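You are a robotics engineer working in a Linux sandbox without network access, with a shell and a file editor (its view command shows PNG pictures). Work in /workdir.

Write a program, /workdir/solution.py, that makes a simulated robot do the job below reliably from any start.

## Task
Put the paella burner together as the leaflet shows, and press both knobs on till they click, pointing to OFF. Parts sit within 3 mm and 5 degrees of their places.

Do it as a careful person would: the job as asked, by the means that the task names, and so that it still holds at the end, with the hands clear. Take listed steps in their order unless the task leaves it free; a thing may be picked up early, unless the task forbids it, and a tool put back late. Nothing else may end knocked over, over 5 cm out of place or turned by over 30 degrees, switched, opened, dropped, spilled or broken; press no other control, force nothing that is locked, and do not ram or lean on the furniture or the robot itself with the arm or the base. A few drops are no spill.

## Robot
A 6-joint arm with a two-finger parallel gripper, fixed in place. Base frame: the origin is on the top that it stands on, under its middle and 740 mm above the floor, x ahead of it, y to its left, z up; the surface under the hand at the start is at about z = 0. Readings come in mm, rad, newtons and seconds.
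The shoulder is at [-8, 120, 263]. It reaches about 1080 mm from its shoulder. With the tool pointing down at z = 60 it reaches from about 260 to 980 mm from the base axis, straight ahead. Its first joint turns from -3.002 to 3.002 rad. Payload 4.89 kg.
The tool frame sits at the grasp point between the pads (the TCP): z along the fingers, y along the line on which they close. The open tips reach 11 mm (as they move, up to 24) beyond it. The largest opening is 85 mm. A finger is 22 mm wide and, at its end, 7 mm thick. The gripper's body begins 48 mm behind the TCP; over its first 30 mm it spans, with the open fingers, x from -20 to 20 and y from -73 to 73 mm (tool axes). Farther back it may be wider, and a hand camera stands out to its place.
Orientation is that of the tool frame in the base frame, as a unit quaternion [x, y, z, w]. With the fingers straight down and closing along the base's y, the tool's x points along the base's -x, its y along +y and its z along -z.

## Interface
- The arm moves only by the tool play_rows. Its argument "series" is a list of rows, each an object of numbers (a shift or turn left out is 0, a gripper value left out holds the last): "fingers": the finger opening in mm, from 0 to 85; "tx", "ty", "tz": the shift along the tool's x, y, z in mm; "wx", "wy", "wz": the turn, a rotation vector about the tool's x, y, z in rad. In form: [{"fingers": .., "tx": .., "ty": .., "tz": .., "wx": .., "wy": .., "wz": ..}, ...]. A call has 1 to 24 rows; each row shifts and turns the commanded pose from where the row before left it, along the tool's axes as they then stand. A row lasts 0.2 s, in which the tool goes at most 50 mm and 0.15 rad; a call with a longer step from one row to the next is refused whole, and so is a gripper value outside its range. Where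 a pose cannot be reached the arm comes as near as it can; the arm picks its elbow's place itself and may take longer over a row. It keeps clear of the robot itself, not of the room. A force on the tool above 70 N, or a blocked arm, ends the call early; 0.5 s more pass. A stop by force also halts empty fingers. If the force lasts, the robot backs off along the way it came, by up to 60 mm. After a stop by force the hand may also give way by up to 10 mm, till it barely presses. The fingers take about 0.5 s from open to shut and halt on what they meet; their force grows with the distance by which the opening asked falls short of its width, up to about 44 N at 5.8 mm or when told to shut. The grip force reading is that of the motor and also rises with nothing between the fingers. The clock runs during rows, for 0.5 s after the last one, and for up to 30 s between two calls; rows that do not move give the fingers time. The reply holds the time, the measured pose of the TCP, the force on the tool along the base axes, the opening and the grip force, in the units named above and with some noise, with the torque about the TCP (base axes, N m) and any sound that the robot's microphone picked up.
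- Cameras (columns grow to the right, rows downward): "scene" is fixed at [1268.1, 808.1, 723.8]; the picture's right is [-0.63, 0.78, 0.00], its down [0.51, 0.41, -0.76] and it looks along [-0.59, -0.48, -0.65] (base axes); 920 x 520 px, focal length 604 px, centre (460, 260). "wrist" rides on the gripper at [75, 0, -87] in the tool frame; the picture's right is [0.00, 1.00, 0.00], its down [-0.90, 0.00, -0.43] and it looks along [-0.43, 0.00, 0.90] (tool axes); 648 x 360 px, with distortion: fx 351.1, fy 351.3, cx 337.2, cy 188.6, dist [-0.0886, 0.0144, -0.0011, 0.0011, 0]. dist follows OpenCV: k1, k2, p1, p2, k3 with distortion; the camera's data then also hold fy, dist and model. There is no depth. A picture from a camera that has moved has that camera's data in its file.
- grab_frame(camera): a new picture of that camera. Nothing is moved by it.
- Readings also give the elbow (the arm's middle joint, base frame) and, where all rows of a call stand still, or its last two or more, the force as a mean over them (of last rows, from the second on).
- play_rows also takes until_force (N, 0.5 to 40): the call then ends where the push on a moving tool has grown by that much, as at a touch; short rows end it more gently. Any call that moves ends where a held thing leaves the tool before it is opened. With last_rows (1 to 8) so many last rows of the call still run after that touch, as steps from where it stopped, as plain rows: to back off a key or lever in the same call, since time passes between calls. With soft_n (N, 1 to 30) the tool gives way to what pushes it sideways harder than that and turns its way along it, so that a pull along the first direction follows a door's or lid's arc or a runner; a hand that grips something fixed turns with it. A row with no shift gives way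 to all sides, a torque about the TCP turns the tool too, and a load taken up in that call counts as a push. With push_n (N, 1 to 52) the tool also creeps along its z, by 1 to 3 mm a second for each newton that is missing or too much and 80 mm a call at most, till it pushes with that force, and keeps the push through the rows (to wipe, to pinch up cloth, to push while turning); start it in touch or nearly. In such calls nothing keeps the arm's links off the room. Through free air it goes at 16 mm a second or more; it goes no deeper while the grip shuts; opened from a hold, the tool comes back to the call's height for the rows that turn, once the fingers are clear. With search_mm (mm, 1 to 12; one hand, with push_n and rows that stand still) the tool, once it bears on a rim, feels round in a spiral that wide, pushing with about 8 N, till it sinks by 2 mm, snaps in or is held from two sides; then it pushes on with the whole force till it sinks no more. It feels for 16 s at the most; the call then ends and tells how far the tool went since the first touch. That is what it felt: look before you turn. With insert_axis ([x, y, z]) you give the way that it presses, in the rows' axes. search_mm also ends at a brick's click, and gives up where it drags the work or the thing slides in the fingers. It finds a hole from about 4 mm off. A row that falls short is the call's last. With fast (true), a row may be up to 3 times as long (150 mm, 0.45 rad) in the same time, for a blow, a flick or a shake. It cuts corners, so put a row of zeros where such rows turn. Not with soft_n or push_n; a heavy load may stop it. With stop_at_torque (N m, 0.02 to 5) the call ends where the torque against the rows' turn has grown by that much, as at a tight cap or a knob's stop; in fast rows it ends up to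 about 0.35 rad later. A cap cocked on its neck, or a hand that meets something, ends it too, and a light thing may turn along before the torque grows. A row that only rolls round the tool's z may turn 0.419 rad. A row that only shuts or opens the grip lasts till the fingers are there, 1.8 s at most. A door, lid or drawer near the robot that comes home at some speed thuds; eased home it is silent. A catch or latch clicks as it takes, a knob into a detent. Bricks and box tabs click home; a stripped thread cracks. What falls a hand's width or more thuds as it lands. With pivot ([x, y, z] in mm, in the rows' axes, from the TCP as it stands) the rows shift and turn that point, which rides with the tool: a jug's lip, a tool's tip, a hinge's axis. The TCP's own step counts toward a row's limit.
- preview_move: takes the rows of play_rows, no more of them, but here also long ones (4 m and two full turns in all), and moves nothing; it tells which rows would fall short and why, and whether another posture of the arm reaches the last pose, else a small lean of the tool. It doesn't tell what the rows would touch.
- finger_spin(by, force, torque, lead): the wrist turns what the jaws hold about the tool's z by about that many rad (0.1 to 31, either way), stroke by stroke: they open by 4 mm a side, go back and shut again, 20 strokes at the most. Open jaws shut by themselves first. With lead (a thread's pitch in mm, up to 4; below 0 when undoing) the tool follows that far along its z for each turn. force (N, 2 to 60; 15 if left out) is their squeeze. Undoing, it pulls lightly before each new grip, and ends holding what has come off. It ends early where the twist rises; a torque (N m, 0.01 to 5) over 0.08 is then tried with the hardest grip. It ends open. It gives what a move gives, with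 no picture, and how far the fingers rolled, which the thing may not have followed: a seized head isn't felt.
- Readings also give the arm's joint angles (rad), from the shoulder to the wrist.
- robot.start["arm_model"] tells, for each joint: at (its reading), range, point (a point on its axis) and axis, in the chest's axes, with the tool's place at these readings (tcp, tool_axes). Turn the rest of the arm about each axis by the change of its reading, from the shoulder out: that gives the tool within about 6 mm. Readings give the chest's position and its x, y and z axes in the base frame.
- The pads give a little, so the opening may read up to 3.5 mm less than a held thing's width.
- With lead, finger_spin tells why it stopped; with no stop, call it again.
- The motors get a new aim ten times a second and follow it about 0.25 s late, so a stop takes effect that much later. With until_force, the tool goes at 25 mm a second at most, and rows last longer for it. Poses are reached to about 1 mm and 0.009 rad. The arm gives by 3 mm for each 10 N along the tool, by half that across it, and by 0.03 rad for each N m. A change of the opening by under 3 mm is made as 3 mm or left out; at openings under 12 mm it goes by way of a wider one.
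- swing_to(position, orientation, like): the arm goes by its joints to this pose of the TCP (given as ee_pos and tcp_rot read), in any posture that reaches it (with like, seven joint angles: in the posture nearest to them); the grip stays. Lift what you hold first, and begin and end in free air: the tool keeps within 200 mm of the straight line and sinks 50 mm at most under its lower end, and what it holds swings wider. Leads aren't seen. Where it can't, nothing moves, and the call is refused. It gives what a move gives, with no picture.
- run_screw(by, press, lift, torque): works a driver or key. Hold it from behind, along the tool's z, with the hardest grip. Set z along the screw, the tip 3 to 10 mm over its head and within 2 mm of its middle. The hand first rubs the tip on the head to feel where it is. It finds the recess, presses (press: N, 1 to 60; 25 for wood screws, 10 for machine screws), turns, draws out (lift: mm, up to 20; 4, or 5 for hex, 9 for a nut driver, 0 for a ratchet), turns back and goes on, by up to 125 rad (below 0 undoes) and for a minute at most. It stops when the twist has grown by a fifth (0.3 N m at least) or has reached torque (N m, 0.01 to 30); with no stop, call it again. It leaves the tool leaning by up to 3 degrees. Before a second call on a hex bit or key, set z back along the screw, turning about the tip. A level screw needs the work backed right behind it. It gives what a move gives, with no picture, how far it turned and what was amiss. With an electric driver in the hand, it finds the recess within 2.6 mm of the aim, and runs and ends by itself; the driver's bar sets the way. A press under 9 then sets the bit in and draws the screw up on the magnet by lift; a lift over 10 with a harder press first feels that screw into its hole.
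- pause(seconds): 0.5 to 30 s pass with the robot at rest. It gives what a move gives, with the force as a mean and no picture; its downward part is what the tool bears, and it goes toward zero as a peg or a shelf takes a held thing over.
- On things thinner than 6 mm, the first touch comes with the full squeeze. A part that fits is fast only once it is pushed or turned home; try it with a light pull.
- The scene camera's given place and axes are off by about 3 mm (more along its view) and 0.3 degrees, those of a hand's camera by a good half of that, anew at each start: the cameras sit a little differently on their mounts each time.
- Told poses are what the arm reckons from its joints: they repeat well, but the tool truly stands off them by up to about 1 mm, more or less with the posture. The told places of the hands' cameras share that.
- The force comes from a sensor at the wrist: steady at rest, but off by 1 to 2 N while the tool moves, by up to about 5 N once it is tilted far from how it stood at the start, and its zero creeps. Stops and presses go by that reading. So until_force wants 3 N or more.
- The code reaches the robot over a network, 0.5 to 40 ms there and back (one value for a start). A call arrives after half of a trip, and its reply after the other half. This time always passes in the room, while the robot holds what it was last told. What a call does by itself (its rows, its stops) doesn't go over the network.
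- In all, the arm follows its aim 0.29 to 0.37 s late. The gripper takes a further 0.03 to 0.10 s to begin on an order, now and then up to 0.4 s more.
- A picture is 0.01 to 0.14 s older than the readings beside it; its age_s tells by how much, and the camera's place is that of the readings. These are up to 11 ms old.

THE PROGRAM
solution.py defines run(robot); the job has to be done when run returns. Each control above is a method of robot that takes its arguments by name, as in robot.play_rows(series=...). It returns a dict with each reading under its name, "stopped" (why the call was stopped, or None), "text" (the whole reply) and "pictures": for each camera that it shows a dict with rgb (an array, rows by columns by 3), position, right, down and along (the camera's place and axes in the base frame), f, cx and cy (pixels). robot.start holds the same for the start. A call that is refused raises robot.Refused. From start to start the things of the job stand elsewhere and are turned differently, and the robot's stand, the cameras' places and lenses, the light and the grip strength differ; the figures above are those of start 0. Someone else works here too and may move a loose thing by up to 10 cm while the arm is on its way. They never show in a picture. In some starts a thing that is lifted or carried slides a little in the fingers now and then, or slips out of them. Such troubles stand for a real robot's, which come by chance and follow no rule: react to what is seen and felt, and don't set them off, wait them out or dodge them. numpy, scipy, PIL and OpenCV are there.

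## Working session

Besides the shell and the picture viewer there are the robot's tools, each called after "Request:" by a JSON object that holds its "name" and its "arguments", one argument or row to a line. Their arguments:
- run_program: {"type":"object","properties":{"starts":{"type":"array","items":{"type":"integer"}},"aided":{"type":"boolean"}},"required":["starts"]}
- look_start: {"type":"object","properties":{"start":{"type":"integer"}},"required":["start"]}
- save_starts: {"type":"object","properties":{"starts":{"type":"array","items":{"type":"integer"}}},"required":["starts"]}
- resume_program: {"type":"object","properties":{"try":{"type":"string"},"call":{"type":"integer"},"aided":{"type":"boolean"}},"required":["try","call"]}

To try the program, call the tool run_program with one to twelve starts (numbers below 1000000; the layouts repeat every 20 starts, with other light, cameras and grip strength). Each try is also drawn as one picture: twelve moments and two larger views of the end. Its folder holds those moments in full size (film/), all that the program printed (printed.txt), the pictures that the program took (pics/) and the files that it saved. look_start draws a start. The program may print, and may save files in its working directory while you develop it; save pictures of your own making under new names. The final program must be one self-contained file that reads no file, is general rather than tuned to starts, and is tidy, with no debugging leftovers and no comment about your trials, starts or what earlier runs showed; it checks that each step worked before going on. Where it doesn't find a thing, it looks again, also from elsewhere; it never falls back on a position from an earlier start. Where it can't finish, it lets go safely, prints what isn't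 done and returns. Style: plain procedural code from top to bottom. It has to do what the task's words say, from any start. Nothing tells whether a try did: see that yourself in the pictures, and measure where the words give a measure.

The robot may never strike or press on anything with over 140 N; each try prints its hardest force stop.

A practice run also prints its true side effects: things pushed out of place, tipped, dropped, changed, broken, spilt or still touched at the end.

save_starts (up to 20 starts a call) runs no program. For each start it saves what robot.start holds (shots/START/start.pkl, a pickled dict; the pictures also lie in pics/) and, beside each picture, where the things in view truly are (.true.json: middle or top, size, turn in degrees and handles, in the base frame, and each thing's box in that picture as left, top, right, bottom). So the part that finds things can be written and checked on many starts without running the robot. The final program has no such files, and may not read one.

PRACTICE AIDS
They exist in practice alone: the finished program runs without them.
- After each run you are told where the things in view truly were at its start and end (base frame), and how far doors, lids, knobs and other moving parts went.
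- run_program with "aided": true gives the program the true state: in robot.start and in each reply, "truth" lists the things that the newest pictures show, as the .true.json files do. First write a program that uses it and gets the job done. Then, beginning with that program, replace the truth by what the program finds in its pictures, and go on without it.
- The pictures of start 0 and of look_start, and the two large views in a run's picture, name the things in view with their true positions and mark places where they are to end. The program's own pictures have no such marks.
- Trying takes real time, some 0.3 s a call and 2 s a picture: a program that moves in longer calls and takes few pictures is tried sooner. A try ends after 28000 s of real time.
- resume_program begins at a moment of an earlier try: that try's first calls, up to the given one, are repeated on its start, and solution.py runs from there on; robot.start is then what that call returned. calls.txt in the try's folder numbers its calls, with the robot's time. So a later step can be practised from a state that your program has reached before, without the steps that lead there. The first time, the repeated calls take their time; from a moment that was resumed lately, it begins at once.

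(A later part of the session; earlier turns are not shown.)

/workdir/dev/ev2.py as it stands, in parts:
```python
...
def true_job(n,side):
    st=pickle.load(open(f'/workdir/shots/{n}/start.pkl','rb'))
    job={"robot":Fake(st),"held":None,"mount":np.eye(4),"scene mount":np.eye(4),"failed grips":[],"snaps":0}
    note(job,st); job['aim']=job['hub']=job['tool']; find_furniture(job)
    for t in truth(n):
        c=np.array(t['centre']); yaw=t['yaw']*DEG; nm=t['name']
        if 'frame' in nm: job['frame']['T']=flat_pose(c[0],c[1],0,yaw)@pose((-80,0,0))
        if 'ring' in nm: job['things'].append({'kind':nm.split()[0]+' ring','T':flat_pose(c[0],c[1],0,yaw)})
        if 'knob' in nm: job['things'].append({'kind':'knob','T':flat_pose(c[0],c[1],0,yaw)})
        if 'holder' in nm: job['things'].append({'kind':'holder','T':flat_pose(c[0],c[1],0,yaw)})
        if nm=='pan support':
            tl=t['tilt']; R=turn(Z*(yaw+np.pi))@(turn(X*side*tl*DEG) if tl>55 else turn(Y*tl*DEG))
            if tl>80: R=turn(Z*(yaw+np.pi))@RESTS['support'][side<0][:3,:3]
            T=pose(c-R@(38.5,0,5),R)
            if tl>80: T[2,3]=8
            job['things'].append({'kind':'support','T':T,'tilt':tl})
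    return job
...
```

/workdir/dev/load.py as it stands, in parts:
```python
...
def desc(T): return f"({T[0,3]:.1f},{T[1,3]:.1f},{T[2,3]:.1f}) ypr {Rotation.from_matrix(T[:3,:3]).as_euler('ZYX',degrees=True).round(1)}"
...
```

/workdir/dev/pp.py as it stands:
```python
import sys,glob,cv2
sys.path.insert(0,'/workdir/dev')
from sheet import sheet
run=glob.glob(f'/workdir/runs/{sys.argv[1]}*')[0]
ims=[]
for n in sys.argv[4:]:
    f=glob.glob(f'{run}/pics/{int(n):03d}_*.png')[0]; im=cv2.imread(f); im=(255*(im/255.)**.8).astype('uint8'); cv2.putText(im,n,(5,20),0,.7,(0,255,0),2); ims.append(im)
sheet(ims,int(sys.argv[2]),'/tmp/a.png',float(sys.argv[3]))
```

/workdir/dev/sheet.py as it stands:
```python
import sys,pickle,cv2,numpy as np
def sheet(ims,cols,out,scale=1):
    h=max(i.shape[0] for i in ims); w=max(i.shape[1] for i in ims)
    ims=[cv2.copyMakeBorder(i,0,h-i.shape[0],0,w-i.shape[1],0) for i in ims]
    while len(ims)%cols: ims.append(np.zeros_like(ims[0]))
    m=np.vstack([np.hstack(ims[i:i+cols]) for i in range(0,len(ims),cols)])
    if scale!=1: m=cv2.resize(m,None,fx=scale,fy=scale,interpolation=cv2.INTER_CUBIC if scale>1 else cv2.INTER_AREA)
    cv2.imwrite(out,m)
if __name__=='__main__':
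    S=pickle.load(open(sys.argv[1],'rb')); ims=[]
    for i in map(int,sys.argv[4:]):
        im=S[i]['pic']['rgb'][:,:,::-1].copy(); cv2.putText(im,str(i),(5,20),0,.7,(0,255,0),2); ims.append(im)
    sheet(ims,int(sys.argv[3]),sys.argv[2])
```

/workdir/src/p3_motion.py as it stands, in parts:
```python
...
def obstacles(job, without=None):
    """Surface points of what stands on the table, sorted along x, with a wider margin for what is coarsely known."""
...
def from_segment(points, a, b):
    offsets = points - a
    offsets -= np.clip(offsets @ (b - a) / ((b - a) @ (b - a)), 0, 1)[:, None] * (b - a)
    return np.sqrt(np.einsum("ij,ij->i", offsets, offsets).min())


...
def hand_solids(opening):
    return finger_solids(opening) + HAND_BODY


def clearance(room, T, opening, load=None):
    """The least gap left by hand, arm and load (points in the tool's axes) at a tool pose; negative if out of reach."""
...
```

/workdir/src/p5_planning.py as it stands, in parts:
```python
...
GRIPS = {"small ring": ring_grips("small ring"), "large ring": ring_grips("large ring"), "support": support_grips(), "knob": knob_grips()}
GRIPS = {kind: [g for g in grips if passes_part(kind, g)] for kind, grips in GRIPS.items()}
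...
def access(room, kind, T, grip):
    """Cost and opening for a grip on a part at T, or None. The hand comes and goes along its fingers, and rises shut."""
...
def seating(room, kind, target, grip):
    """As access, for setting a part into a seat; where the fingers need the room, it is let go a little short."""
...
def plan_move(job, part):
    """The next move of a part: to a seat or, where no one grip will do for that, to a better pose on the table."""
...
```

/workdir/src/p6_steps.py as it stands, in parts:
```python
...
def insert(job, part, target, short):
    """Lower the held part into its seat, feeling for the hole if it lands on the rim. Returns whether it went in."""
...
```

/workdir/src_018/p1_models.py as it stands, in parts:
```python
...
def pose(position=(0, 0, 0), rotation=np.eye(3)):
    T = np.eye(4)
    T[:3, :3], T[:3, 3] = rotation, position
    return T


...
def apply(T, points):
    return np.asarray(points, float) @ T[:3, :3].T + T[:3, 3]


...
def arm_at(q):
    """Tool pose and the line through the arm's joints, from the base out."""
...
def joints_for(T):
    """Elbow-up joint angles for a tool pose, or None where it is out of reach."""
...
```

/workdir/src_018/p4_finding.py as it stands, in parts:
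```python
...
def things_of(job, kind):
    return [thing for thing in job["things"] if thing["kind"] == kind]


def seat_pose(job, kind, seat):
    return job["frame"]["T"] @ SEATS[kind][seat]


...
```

```bash
cd /workdir && cat > /tmp/f.py <<'EOF'
import sys; sys.path.insert(0,'/workdir/dev')
exec(open('/workdir/dev/ev2.py').read().split("if __name__")[0])
def P(x,y,z,r,p,yw): return pose((x,y,z),Rotation.from_euler('ZYX',[yw,p,r],degrees=True).as_matrix())
job=true_job(11,1)
for kind in ('small ring','large ring','support'):
    for k,t in enumerate(things_of(job,kind)): t['seat']=k; t['T']=seat_pose(job,kind,k)
part=things_of(job,'knob')[0]; part['T']=P(312.2,393.1,-1.7,0.4,0,-134)
for t in job['things']: print(t['kind'],desc(t['T']))
room=obstacles(job,part)
for g in GRIPS['knob']:
    a=access(room,'knob',part['T'],g)
    s=[seating(room,'knob',seat_pose(job,'knob',k),g) for k in (0,1)]
    if g['inserts']: print(g['width'],round(g['cost'],1),desc(g['T']),a and round(a['cost'],1),[x and round(x['cost'],1) for x in s])
print(plan_move(job,part))
EOF
python /tmp/f.py; python dev/pp.py 019_start6 3 0.8 $(ls runs/019_start6/pics/*.png | sed 's/.*\///; s/_.*//' | sort -n | tail -1); grep -n "grab" runs/019_start6/calls.txt | awk '{print}' | sed -n '78,112p' | cut -c1-100
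```

```text
stand (0.0,0.0,0.0) ypr [0. 0. 0.]
leaflet (462.0,56.0,0.0) ypr [178.   0.   0.]
wall (544.0,124.0,0.0) ypr [180.   0.   0.]
frame (459.0,297.5,0.0) ypr [9. 0. 0.]
rice box (1062.0,-120.0,0.0) ypr [-170.    0.    0.]
small ring (459.0,297.5,56.0) ypr [9. 0. 0.]
large ring (459.0,297.5,56.0) ypr [9. 0. 0.]
support (607.1,321.0,85.0) ypr [-171.    0.    0.]
support (364.6,414.1,85.0) ypr [-51.   0.   0.]
support (405.2,157.4,85.0) ypr [69.  0.  0.]
knob (312.2,393.1,-1.7) ypr [-134.     0.     0.4]
knob (308.0,453.0,0.0) ypr [-55.   0.   0.]
holder (215.0,365.0,0.0) ypr [-180.    0.    0.]
12.4 2.4 (-16.7,0.0,32.0) ypr [180.  45. 180.] None [None, None]
12.4 2.4 (-16.7,0.0,32.0) ypr [  0. -45. 180.] None [None, None]
31 4.4 (0.0,16.1,31.3) ypr [ 90.  45. 180.] None [None, np.float64(1.2)]
31 4.4 (0.0,16.1,31.3) ypr [-90. -45. 180.] None [None, None]
12.4 1.6 (-11.8,0.0,33.4) ypr [180.  30. 180.] None [np.float64(3.5), np.float64(3.5)]
12.4 1.6 (-11.8,0.0,33.4) ypr [  0. -30. 180.] None [None, np.float64(3.5)]
31 3.6 (0.0,11.4,32.7) ypr [ 90.  30. 180.] None [None, np.float64(0.9)]
31 3.6 (0.0,11.4,32.7) ypr [-90. -30. 180.] None [None, np.float64(0.9)]
12.4 0.8 (-6.1,0.0,33.2) ypr [180.  15. 180.] None [np.float64(0.8), np.float64(0.8)]
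12.4 0.8 (-6.1,0.0,33.2) ypr [  0. -15. 180.] None [None, np.float64(0.8)]
31 2.8 (0.0,5.9,32.3) ypr [ 90.  15. 180.] None [None, np.float64(0.7)]
31 2.8 (0.0,5.9,32.3) ypr [-90. -15. 180.] None [None, np.float64(0.7)]
12.4 0.0 (0.0,0.0,31.1) ypr [180.   0. 180.] None [np.float64(0.7), np.float64(0.7)]
12.4 0.0 (0.0,0.0,31.1) ypr [  0.   0. 180.] None [None, np.float64(0.7)]
31 2.0 (0.0,0.0,30.2) ypr [ 90.   0. 180.] None [np.float64(1.0), np.float64(1.0)]
31 2.0 (0.0,0.0,30.2) ypr [-90.   0. 180.] None [np.float64(1.0), np.float64(1.0)]
12.4 0.8 (6.1,0.0,33.2) ypr [180. -15. 180.] None [np.float64(0.7), np.float64(0.7)]
12.4 0.8 (6.1,0.0,33.2) ypr [  0.  15. 180.] None [None, np.float64(0.7)]
31 2.8 (0.0,-5.9,32.3) ypr [ 90. -15. 180.] 1.1 [np.float64(0.7), None]
31 2.8 (0.0,-5.9,32.3) ypr [-90.  15. 180.] 1.1 [np.float64(0.7), None]
12.4 1.6 (11.8,0.0,33.4) ypr [180. -30. 180.] None [np.float64(0.9), np.float64(0.9)]
12.4 1.6 (11.8,0.0,33.4) ypr [  0.  30. 180.] 1.7 [None, None]
31 3.6 (0.0,-11.4,32.7) ypr [ 90. -30. 180.] 1.3 [np.float64(0.9), None]
31 3.6 (0.0,-11.4,32.7) ypr [-90.  30. 180.] 1.3 [np.float64(0.9), None]
12.4 2.4 (16.7,0.0,32.0) ypr [180. -45. 180.] None [None, None]
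12.4 2.4 (16.7,0.0,32.0) ypr [  0.  45. 180.] None [None, None]
31 4.4 (0.0,-16.1,31.3) ypr [ 90. -45. 180.] None [np.float64(1.8), None]
31 4.4 (0.0,-16.1,31.3) ypr [-90.  45. 180.] None [np.float64(1.8), None]
{'grip': {'T': array([[-0.  ,  1.  ,  0.  ,  0.  ],
       [ 0.97,  0.  ,  0.26, -5.88],
       [ 0.26,  0.  , -0.97, 32.27],
       [ 0.  ,  0.  ,  0.  ,  1.  ]]), 'width': 31, 'cost': np.float64(2.7853981633974483), 'inserts': True}, 'taking': {'cost': np.float64(1.1371318625133222), 'opening': 47, 'short': 0}, 'cost': np.float64(4.64390266786002), 'seat': 0, 'target': array([[  0.99,  -0.16,   0.  , 661.22],
       [  0.16,   0.99,   0.  , 299.14],
       [  0.  ,   0.  ,   1.  ,  68.  ],
       [  0.  ,   0.  ,   0.  ,   1.  ]]), 'leaving': {'cost': np.float64(0.7213726419492494), 'opening': 47, 'short': 0}}
327:327 565.0 s grab_frame
330:330 568.9 s grab_frame
333:333 572.9 s grab_frame
336:336 577.2 s grab_frame
339:339 582.9 s grab_frame
342:342 586.3 s grab_frame
345:345 589.4 s grab_frame
348:348 594.3 s grab_frame
351:351 597.3 s grab_frame
354:354 600.6 s grab_frame
358:358 608.0 s grab_frame
361:361 611.3 s grab_frame
364:364 618.1 s grab_frame
367:367 623.3 s grab_frame
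370:370 626.8 s grab_frame
371:371 627.1 s grab_frame
374:374 639.1 s grab_frame
377:377 642.6 s grab_frame
380:380 645.5 s grab_frame
383:383 650.0 s grab_frame
386:386 653.3 s grab_frame
389:389 659.6 s grab_frame
392:392 662.9 s grab_frame
395:395 665.8 s grab_frame
398:398 671.3 s grab_frame
401:401 675.0 s grab_frame
404:404 678.8 s grab_frame
405:405 679.2 s grab_frame
408:408 693.4 s grab_frame
411:411 697.0 s grab_frame
414:414 700.7 s grab_frame
417:417 704.3 s grab_frame
420:420 709.8 s grab_frame
423:423 713.3 s grab_frame
426:426 716.4 s grab_frame
```

```bash
cd /workdir && sed -i "s/job\['things'\].append({'kind':'holder','T':flat_pose(c\[0\],c\[1\],0,yaw)})/job['things'].append({'kind':'holder','T':flat_pose(c[0],c[1],0,yaw+np.pi)})/" dev/ev2.py && cat >> dev/ev2.py <<'EOF'
EOF
cat > dev/off.py <<'EOF'
import sys; sys.path.insert(0,'/workdir/dev')
exec(open('/workdir/dev/ev2.py').read().split("if __name__")[0])
def P(x,y,z,r,p,yw): return pose((x,y,z),Rotation.from_euler('ZYX',[yw,p,r],degrees=True).as_matrix())
def seat_all(job,*kinds):
    for kind in kinds:
        for k,t in enumerate(things_of(job,kind)): t['seat']=k; t['T']=seat_pose(job,kind,k)
def detail(room,T,opening=85):
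    q=joints_for(T)
    if q is None: return None
    hand,line=hand_solids(round(opening)),arm_at(q)[1]
    corners=apply(T,np.vstack([s['corners'] for s in hand]))
    return q, np.array([from_segment(corners, line[k], line[k + 1]) - radius for k, radius in ((0, 85), (1, 75), (2, 70), (4, 58))]), np.array([from_segment(room["for arm"], line[k], line[k + 1]) - radius for k, radius in ((2, 66), (3, 82), (4, 62), (5, 68), (6, 64))]), round(float(clearance(room,T,opening)),1)
EOF
cat > /tmp/f.py <<'EOF'
exec(open('/workdir/dev/off.py').read())
job=true_job(1,1)
seat_all(job,'small ring','large ring')
S=things_of(job,'support')
for k,t in enumerate(S[:2]): t['seat']=[0,2][k]; t['T']=seat_pose(job,'support',t['seat'])
part=S[2]; part['T']=P(96.4,216.5,6.6,-89.9,3.2,-98.5)
room=obstacles(job,part)
for g in GRIPS['support']:
    T=part['T']@g['T']
    if T[2,2]>-0.4: continue
    a=access(room,'support',part['T'],g)
    print(g['width'],round(g['cost'],1),desc(T),a and round(a['cost'],1),detail(room,T,g['width']))
EOF
python /tmp/f.py | cut -c1-230
```

```text
16 4.8 (78.9,218.0,25.6) ypr [ -11.2  -40.  -175.8] None None
16 4.8 (78.9,218.0,25.6) ypr [168.8  40.  175.8] None None
16 4.4 (86.3,216.9,26.4) ypr [ -10.4  -30.  -176.3] None None
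16 4.4 (86.3,216.9,26.4) ypr [169.6  30.  176.3] None None
16 4.1 (92.4,216.0,26.4) ypr [  -9.7  -20.1 -176.6] None None
16 4.1 (92.4,216.0,26.4) ypr [170.3  20.1 176.6] None None
16 3.7 (97.6,215.2,25.7) ypr [  -9.1  -10.1 -176.7] None None
16 3.7 (97.6,215.2,25.7) ypr [170.9  10.1 176.7] None None
16 3.4 (101.9,214.7,24.1) ypr [  -8.5   -0.1 -176.8] None None
16 3.4 (101.9,214.7,24.1) ypr [171.5   0.1 176.8] None None
16 3.0 (104.3,214.2,25.7) ypr [  -7.9    9.9 -176.8] None None
16 3.0 (104.3,214.2,25.7) ypr [172.1  -9.9 176.8] None None
16 2.7 (106.8,213.8,26.5) ypr [  -7.3   19.9 -176.6] None None
16 2.7 (106.8,213.8,26.5) ypr [172.7 -19.9 176.6] None None
16 2.3 (109.0,213.5,26.5) ypr [  -6.7   29.8 -176.3] None None
16 2.3 (109.0,213.5,26.5) ypr [173.3 -29.8 176.3] None None
16 2.0 (110.6,213.3,25.7) ypr [  -5.8   39.8 -175.8] None (array([ 0.21,  0.34,  2.76,  2.45,  1.3 , -2.9 ]), array([71.71, 89.96, 94.96, 66.59]), array([ 96.19, 215.49, 119.31, 107.57,  99.66]), -13.4)
16 2.0 (110.6,213.3,25.7) ypr [174.2 -39.8 175.8] None (array([0.21, 0.34, 2.76, 2.45, 1.3 , 0.25]), array([71.71, 50.07, 55.07, 66.59]), array([ 96.19, 215.49, 119.31, 107.57,  99.66]), -13.4)
16 2.3 (111.0,213.3,24.2) ypr [  -4.7   49.8 -175. ] None (array([ 0.18,  0.45,  2.67,  2.28,  1.29, -2.97]), array([ 76.25, 107.72, 112.72,  65.26]), array([ 96.29, 217.35, 119.9 , 105.26,  76.38]), -11.0)
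16 2.3 (111.0,213.3,24.2) ypr [175.3 -49.8 175. ] None (array([0.18, 0.45, 2.67, 2.28, 1.29, 0.17]), array([76.25, 65.71, 70.71, 65.26]), array([ 96.29, 217.35, 119.9 , 105.26,  76.38]), -11.0)
16 2.7 (108.9,213.8,21.9) ypr [  -3.    59.7 -173.6] None None
16 2.7 (108.9,213.8,21.9) ypr [177.  -59.7 173.6] None (array([0.16, 0.57, 2.58, 2.13, 1.28, 0.11]), array([80.9 , 79.31, 84.31, 64.43]), array([ 96.36, 221.01, 121.63, 104.89,  37.51]), -3.2)
15.8 2.0 (117.6,182.0,24.0) ypr [ 81.5  -3.2 179.9] None None
15.8 2.0 (117.6,182.0,24.0) ypr [ -98.5    3.2 -179.9] None None
58 4.0 (101.2,215.1,19.3) ypr [ 81.5  -3.2 179.9] None None
58 4.0 (101.2,215.1,19.3) ypr [ -98.5    3.2 -179.9] None None
15.8 3.4 (118.8,189.8,26.8) ypr [ 81.5  16.8 179.9] None None
15.8 3.4 (118.8,189.8,26.8) ypr [ -98.5  -16.8 -179.9] None None
58 4.7 (101.7,218.5,22.1) ypr [ 81.5  16.8 179.9] 0.9 (array([0.92, 0.3 , 2.75, 2.78, 1.71, 2.65]), array([110.3 , 132.  , 138.5 ,  83.65]), array([ 96.07, 232.95, 116.49, 110.48, 126.78]), 2.0)
58 4.7 (101.7,218.5,22.1) ypr [ -98.5  -16.8 -179.9] 0.9 (array([ 0.92,  0.3 ,  2.75,  2.78,  1.71, -0.49]), array([ 67.26,  94.26, 107.39,  69.41]), array([ 96.07, 232.95, 116.49, 110.48, 126.78]), 2.0)
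15.8 3.4 (116.4,173.9,25.9) ypr [ 81.5 -23.2 179.9] None None
15.8 3.4 (116.4,173.9,25.9) ypr [ -98.5   23.2 -179.9] None None
58 4.7 (100.7,211.3,21.7) ypr [ 81.5 -23.2 179.9] None None
58 4.7 (100.7,211.3,21.7) ypr [ -98.5   23.2 -179.9] None None
15.8 4.8 (119.8,196.8,26.4) ypr [ 81.4  36.8 179.9] 1.8 (array([0.94, 0.37, 2.55, 2.34, 1.85, 2.75]), array([116.86, 161.95, 172.55,  78.3 ]), array([ 96.11, 263.78, 132.53, 126.53, 129.09]), 1.9)
15.8 4.8 (119.8,196.8,26.4) ypr [ -98.6  -36.8 -179.9] 1.8 (array([ 0.94,  0.37,  2.55,  2.34,  1.85, -0.39]), array([ 90.7 , 120.3 , 136.79,  56.95]), array([ 96.11, 263.78, 132.53, 126.53, 129.09]), 1.9)
58 5.4 (102.2,221.7,22.3) ypr [ 81.4  36.8 179.9] 1.5 (array([1.03, 0.41, 2.49, 2.29, 1.8 , 2.82]), array([139.87, 179.71, 188.15,  84.46]), array([ 96.1 , 274.08, 142.18, 136.16, 127.15]), 1.7)
58 5.4 (102.2,221.7,22.3) ypr [ -98.6  -36.8 -179.9] 1.5 (array([ 1.03,  0.41,  2.49,  2.29,  1.8 , -0.32]), array([112.27, 137.11, 149.31,  66.43]), array([ 96.1 , 274.08, 142.18, 136.16, 127.15]), 1.7)
15.8 4.8 (115.3,166.9,24.7) ypr [ 81.6 -43.2 179.9] None None
15.8 4.8 (115.3,166.9,24.7) ypr [ -98.4   43.2 -179.9] None None
58 5.4 (100.2,208.1,21.6) ypr [ 81.6 -43.2 179.9] None None
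58 5.4 (100.2,208.1,21.6) ypr [ -98.4   43.2 -179.9] None None
```

```bash
cd /workdir && ls runs/019_start6/pics | grep png | sed -n '80,125p' | tr '\n' ' '; ls runs/019_start6/film; awk '/== support 504/{f=1} f' runs/019_start6/log.txt | head -40 | cut -c1-170
```

```text
116_wrist.png 1172_wrist.png 1175_wrist.png 1176_scene.png 119_wrist.png 125_wrist.png 135_wrist.png 136_scene.png 139_wrist.png 140_scene.png 143_wrist.png 144_scene.png 157_wrist.png 161_wrist.png 164_wrist.png 167_wrist.png 173_wrist.png 182_wrist.png 183_scene.png 186_wrist.png 187_scene.png 194_wrist.png 198_wrist.png 203_wrist.png 212_wrist.png 213_scene.png 216_wrist.png 217_scene.png 220_wrist.png 221_scene.png 234_wrist.png 237_wrist.png 240_wrist.png 243_wrist.png 250_wrist.png 259_wrist.png 264_wrist.png 267_wrist.png 280_wrist.png 283_wrist.png 286_wrist.png 289_wrist.png 294_wrist.png 304_wrist.png 307_wrist.png 310_wrist.png 00_0s.png
01_71s.png
02_185s.png
03_329s.png
04_518s.png
05_753s.png
06_940s.png
07_1298s.png
08_1428s.png
09_1571s.png
10_1803s.png
11_1923s.png
== support 504 (396.8 67.1 6.5|-89.7 3.5 -84.1)
  locate support 1 0.767 (396.8 67.4 5.2|-87.2 1.9 -83.7) []
  locate support 2 0.75 (397.1 67.3 7.1|-89.8 3.7 -84.0) []
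  state None []
  move [None 13.9 2 16 32 32 0 (411.7 67.6 26.3|-175.2 39.7 9.1) (374.8 106.9 21.1|0.0 32.0 30.0)]
  before grip 0.611 (-0.0 0.0 0.0|0.0 0.0 -0.0)
  gripped (0.1 -0.2 0.1|-0.0 -0.0 0.0) 16.1 34.3
    in hand 0.726 (0.6 0.7 0.0|0.0 0.3 0.4) 16.1
      ~ 551 thud stopped in row 5: the held thing left the tool; the commanded pose is  [0.2 -1.4 0.4]
== support 551 (393.3 74.1 106.1|-87.8 20.7 -71.9)
  locate support 1 0.338 (398.2 96.9 -17.9|-5.3 -4.6 61.5) []
  locate support 1 0.503 (407.0 115.2 36.0|-176.7 3.9 -108.4) [0.01]
  locate support 2 0.223 (410.3 139.6 -15.0|-11.8 -5.7 -108.1) []
  locate support 1 0.211 (394.7 95.3 33.9|177.4 -7.4 63.3) []
  locate support 1 0.584 (419.6 132.1 25.7|-23.5 41.2 -137.1) []
  locate support 2 0.18 (417.4 129.3 19.2|-25.7 34.4 -138.8) []
  find frame 0.728 (328.1 -463.9 -1.8|-0.0 0.0 89.6)
    frame 0.964 (-0.1 0.6 -0.0|-0.0 0.0 -0.0)
    scene 0.965 (0.3 -0.0 0.1|-0.0 -0.0 0.0)
  rice 0.854 (-54.0 -924.0 0.0|0.0 0.0 110.0)
  found knob 0.859 (360.9 -166.7 -2.2|0.7 0.1 -135.5)
  found knob 0.851 (493.5 -152.8 -1.4|-1.4 1.0 107.1)
  found knob 0.277 (393.1 112.2 9.7|-118.6 0.4 -102.1)
  found support 0.224 (402.9 102.0 5.5|-5.1 28.8 41.5)
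  found support 0.17 (333.0 -107.9 45.1|176.2 -7.5 85.0)
  holder 0.307 (416.0 -67.0 0.0|0.0 0.0 -88.0)
== support 627 None
  find frame 0.702 (327.2 -464.2 -1.8|0.0 0.0 89.6)
    frame 0.908 (-0.2 -0.1 0.0|0.0 -0.0 0.0)
    scene 0.96 (0.2 0.0 -0.4|-0.0 -0.0 0.0)
  rice 0.808 (-60.0 -912.0 0.0|0.0 0.0 100.0)
  found knob 0.85 (492.8 -152.4 -0.9|0.1 1.0 112.7)
  found knob 0.82 (360.3 -166.4 -1.4|-0.0 0.2 -136.7)
  found knob 0.298 (401.9 116.8 16.0|120.9 -0.8 20.4)
  found support 0.436 (405.0 102.4 31.7|-176.1 3.1 65.6)
  found support 0.265 (337.0 -25.0 -4.3|-8.4 -1.2 -90.3)
  holder 0.38 (413.0 -67.0 0.0|0.0 0.0 -92.0)
== support 679 (405.0 102.4 31.7|-176.1 3.1 65.6)
  locate support 1 0.312 (404.8 107.8 28.0|176.7 12.7 64.7) []
  locate support 1 0.321 (404.6 105.8 30.7|179.8 9.3 68.1) []
```

```bash
cd /workdir && python dev/pp.py 019_start6 3 0.8 307 310 319 324 327 330 333 336 339; sed -n '305,326p' runs/019_start6/calls.txt | cut -c1-200
```

```text
305 535.3 s pause
306 535.3 s grab_frame
307 538.2 s play_rows
308 540.2 s play_rows
309 541.2 s pause
310 542.4 s play_rows
311 543.4 s pause
312 546.2 s play_rows
313 548.0 s play_rows
314 549.0 s pause
315 549.0 s grab_frame
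316 550.6 s play_rows
317 553.2 s play_rows
318 554.6 s play_rows
319 555.6 s pause
320 556.7 s pause
321 556.7 s grab_frame
322 559.5 s play_rows
323 560.5 s pause
324 560.6 s grab_frame
325 564.0 s play_rows
326 565.0 s pauseTraceback (most recent call last):
  File "/workdir/dev/pp.py", line 7, in <module>
    f=glob.glob(f'{run}/pics/{int(n):03d}_*.png')[0]; im=cv2.imread(f); im=(255*(im/255.)**.8).astype('uint8'); cv2.putText(im,n,(5,20),0,.7,(0,255,0),2); ims.append(im)
      ~~~~~~~~~~~~~~~~~~~~~~~~~~~~~~~~~~~~~~~~~~~^^^
IndexError: list index out of range
```

```bash
cd /workdir && cat > dev/pt.py <<'EOF'
"""pt.py RUN t0 t1 [cols scale cam]: sheet of the pictures taken between two robot times"""
import sys,glob,cv2
sys.path.insert(0,'/workdir/dev')
from sheet import sheet
run=glob.glob(f'/workdir/runs/{sys.argv[1]}')[0]
calls=[(int(l.split()[0]),float(l.split()[1])) for l in open(run+'/calls.txt') if 'grab_frame' in l]
pics=[p for p in sorted(glob.glob(run+'/pics/*.png'),key=lambda f:int(f.split('/')[-1].split('_')[0])) if not p.split('/')[-1].startswith('000_')]
ims=[]
for (n,t),f in zip(calls,pics):
    if float(sys.argv[2])<=t<=float(sys.argv[3]) and (sys.argv[6] if len(sys.argv)>6 else 'wrist') in f:
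        im=cv2.imread(f); im=(255*(im/255.)**.8).astype('uint8'); cv2.putText(im,'%s %.0fs'%(f.split('/')[-1][:4],t),(5,20),0,.7,(0,255,0),2); ims.append(im)
sheet(ims[:16],int(sys.argv[4]) if len(sys.argv)>4 else 3,'/tmp/a.png',float(sys.argv[5]) if len(sys.argv)>5 else .8)
print(len(ims))
EOF
python dev/pt.py 019_start6 530 570 3 0.85
```

```text
6
```

View /tmp/a.png

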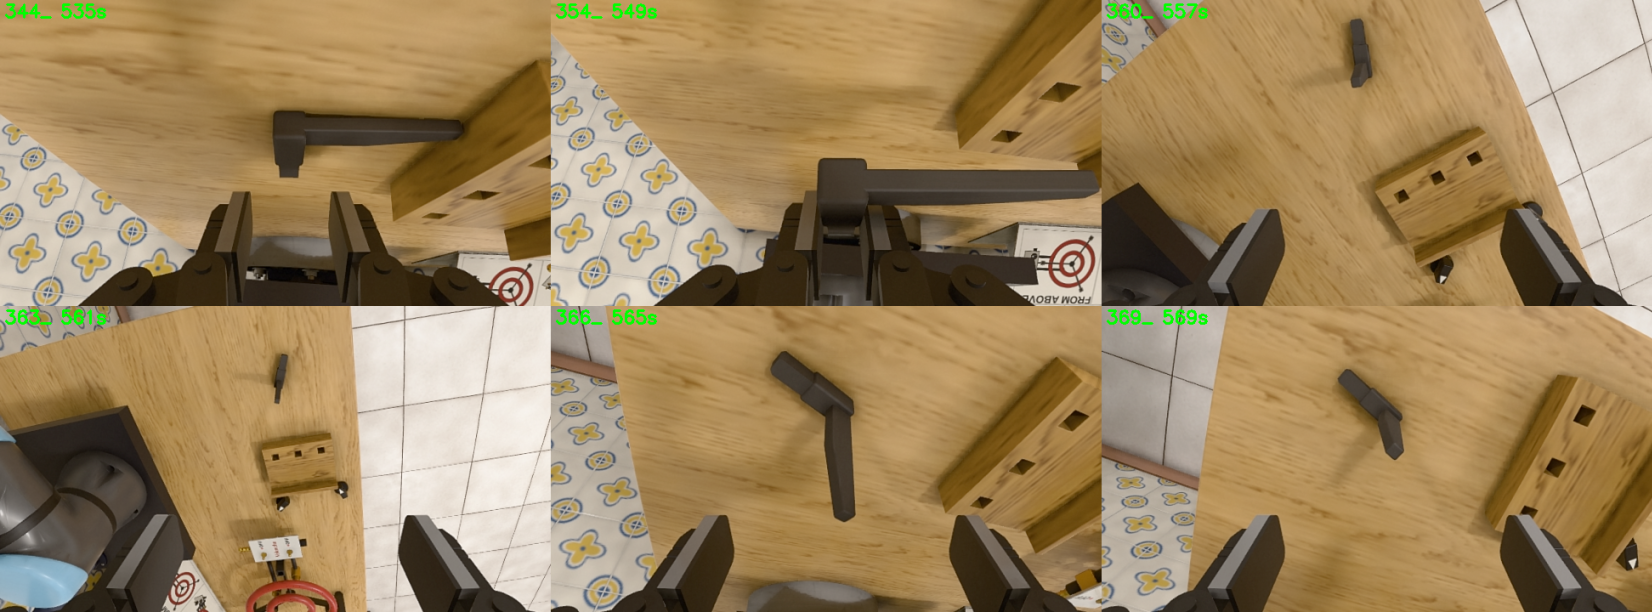

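```bash
cd /workdir && grep -h "left the tool\|thud" runs/01[89]*/log.txt | cut -c1-100; python dev/pt.py 019_start10 560 730 4 0.68
```

```text
      ~ 507 None stopped in row 4: the held thing left the tool; the commanded pose is  [0.5 1.1 0.5
      ~ 469 thud stopped in row 7: the held thing left the tool; the commanded pose is  [-0.4 0.2 0.
      ~ 534 None stopped in row 1: the held thing left the tool; the commanded pose is  [0.4 1.2 2.2
      ~ 300 None stopped in row 15: the held thing left the tool; the commanded pose is [0.2 0.3 0.4
      ~ 551 thud stopped in row 5: the held thing left the tool; the commanded pose is  [0.2 -1.4 0.
21
```

View /tmp/a.png

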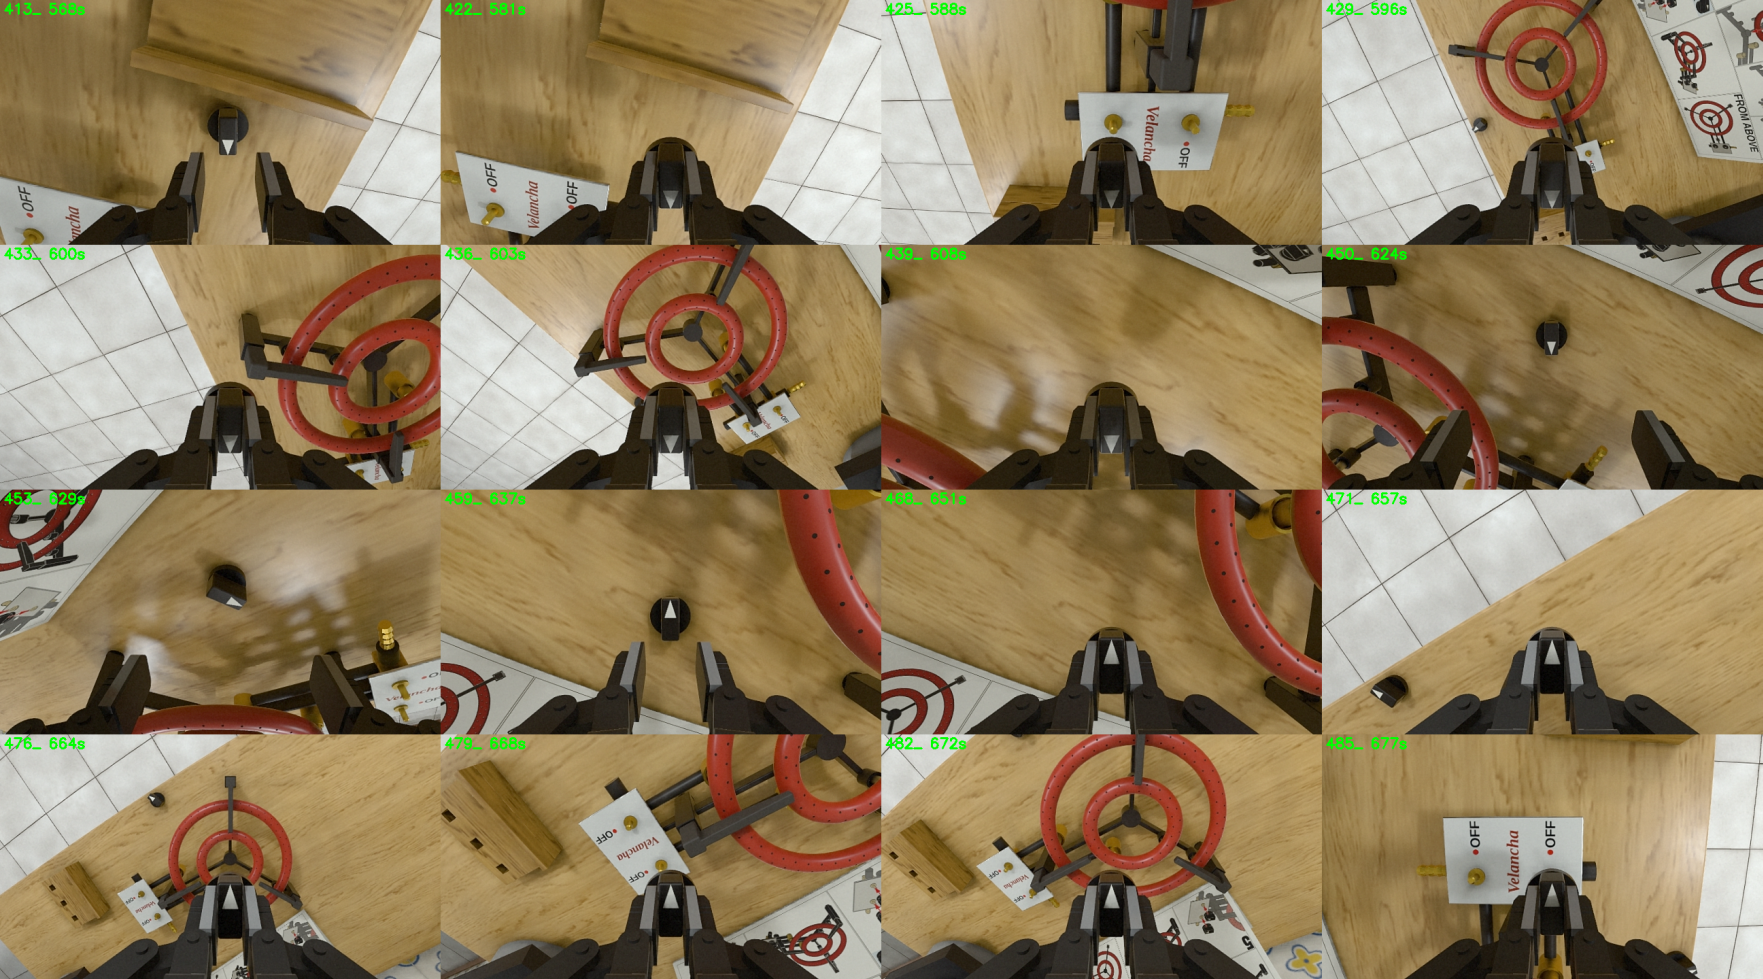

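```bash
cd /workdir && for f in $(grep -l "left the tool" runs/01[89]*/log.txt); do echo $f; grep -B7 -A4 "left the tool" $f | cut -c1-170; done; ls runs/019_start6; grep -n "short\|fell" runs/019_start6/calls.txt | head
```

```text
runs/018_start3/log.txt
  locate support 1 0.841 (1085.0 -236.0 6.3|-88.7 4.0 141.4) []
  locate support 2 0.874 (1085.0 -236.0 6.6|-89.8 2.5 141.4) []
  state None []
  move [None 23.2 3.4 15.8 31.8 31.8 0 (1032.8 -227.7 25.3|179.8 -42.5 -38.4) (1075.4 -146.8 7.0|-90.0 2.9 120.0)]
  before grip 0.827 (-0.1 -0.0 0.0|-0.0 -0.0 -0.0)
  gripped (0.3 -0.0 0.1|0.2 -0.0 0.1) 16 32.7
    in hand 0.868 (0.5 -0.2 -0.0|0.0 0.4 0.1) 16
      ~ 507 None stopped in row 4: the held thing left the tool; the commanded pose is  [0.5 1.1 0.5]
== support 507 (1082.2 -204.8 105.4|-89.9 1.8 133.1)
  locate support 1 0.427 (1032.2 -173.1 38.0|-23.5 3.5 157.8) []
  locate support 1 0.769 (1039.0 -160.4 6.2|-94.5 3.5 157.5) [0.02]
  locate support 2 0.775 (1040.4 -161.6 6.1|-90.1 3.6 156.8) []
runs/018_start5/log.txt
  locate knob 2 0.816 (109.5 322.1 -1.4|0.3 -0.0 129.7) []
  state None []
  move [1 1.4 0 12.4 28.4 28.4 0 (109.7 322.2 29.7|179.7 0.0 -50.3) (685.5 231.1 66.1|-0.0 0.2 -15.3)]
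  before grip 0.811 (0.0 -0.1 0.0|0.0 0.0 -0.0)
  gripped (0.3 0.4 -0.3|0.2 -0.0 0.1) 12.8 30.3
    in hand 0.577 (0.4 0.1 0.0|-0.0 0.2 0.0) 12.8
    slipped 0.785 (-0.9 0.1 1.7|-0.0 2.6 -0.0)
      ~ 469 thud stopped in row 7: the held thing left the tool; the commanded pose is  [-0.4 0.2 0.5]
== knob 469 (178.0 352.5 129.4|0.1 2.2 110.1)
  locate knob 1 0.85 (122.5 330.8 -4.3|-0.5 -0.3 124.3) [0]
  locate knob 2 0.804 (123.2 330.3 -1.7|0.8 0.3 126.5) []
  state None []
runs/019_start12/log.txt
  laid (0.2 0.4 0.4|-0.1 0.0 -0.0)
== support 507 (253.0 154.9 7.0|-90.1 2.9 -60.0)
  locate support 1 0.818 (254.0 154.0 6.3|-89.9 2.8 -60.1) []
  locate support 2 0.889 (253.8 154.0 6.8|-90.1 2.9 -60.0) []
  state None []
  move [None 17.5 3.4 15.8 31.8 31.8 0 (287.9 147.1 27.0|-179.9 17.1 120.0) (269.1 170.0 7.4|-90.0 2.9 -120.0)]
  before grip 0.925 (0.1 -0.1 0.0|0.0 0.0 0.0)
      ~ 534 None stopped in row 1: the held thing left the tool; the commanded pose is  [0.4 1.2 2.2]
  gripped (-0.1 0.3 10.5|0.0 -0.1 -0.1) 0 30
== support 540 (253.8 154.0 6.8|-90.1 2.9 -60.0)
  locate support 1 0.825 (247.1 147.5 7.0|-88.4 3.6 -55.5) []
  locate support 2 0.779 (246.8 148.1 7.3|-89.8 2.7 -55.4) []
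runs/019_start6/log.txt
  gripped (-0.6 0.7 0.4|-0.1 -0.1 0.2) 16.3 33.5
    in hand 0.534 (1.1 0.7 4.2|-2.3 -1.7 4.3) 16.8
    slipped 0.626 (1.1 0.5 8.2|-0.6 1.0 4.4)
    frame 0.864 (0.2 0.2 0.0|0.0 0.0 -0.0)
    scene 0.859 (0.3 -0.2 -1.0|-0.0 -0.0 -0.0)
    in hand 0.542 (1.5 -2.2 7.7|-12.6 -7.4 -0.4) 17.2
    slipped 0.704 (1.1 -2.2 11.2|-11.4 -6.6 -0.4)
      ~ 300 None stopped in row 15: the held thing left the tool; the commanded pose is [0.2 0.3 0.4]
== large ring 302 (324.6 -462.9 75.6|0.1 -0.7 88.6)
  locate large ring 1 0.811 (334.6 -466.3 47.4|0.1 -3.2 85.7) []
  locate large ring 2 0.76 (334.7 -466.2 48.2|0.2 -3.3 85.7) []
  ring turn 0.0285 0.25 (334.7 -466.2 48.2|-0.3 -3.3 93.6)
--
  locate support 1 0.767 (396.8 67.4 5.2|-87.2 1.9 -83.7) []
  locate support 2 0.75 (397.1 67.3 7.1|-89.8 3.7 -84.0) []
  state None []
  move [None 13.9 2 16 32 32 0 (411.7 67.6 26.3|-175.2 39.7 9.1) (374.8 106.9 21.1|0.0 32.0 30.0)]
  before grip 0.611 (-0.0 0.0 0.0|0.0 0.0 -0.0)
  gripped (0.1 -0.2 0.1|-0.0 -0.0 0.0) 16.1 34.3
    in hand 0.726 (0.6 0.7 0.0|0.0 0.3 0.4) 16.1
      ~ 551 thud stopped in row 5: the held thing left the tool; the commanded pose is  [0.2 -1.4 0.4]
== support 551 (393.3 74.1 106.1|-87.8 20.7 -71.9)
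  locate support 1 0.338 (398.2 96.9 -17.9|-5.3 -4.6 61.5) []
  locate support 1 0.503 (407.0 115.2 36.0|-176.7 3.9 -108.4) [0.01]
  locate support 2 0.223 (410.3 139.6 -15.0|-11.8 -5.7 -108.1) []
calls.txt
film
film.png
log.txt
pics
printed.txt
solution.py
```

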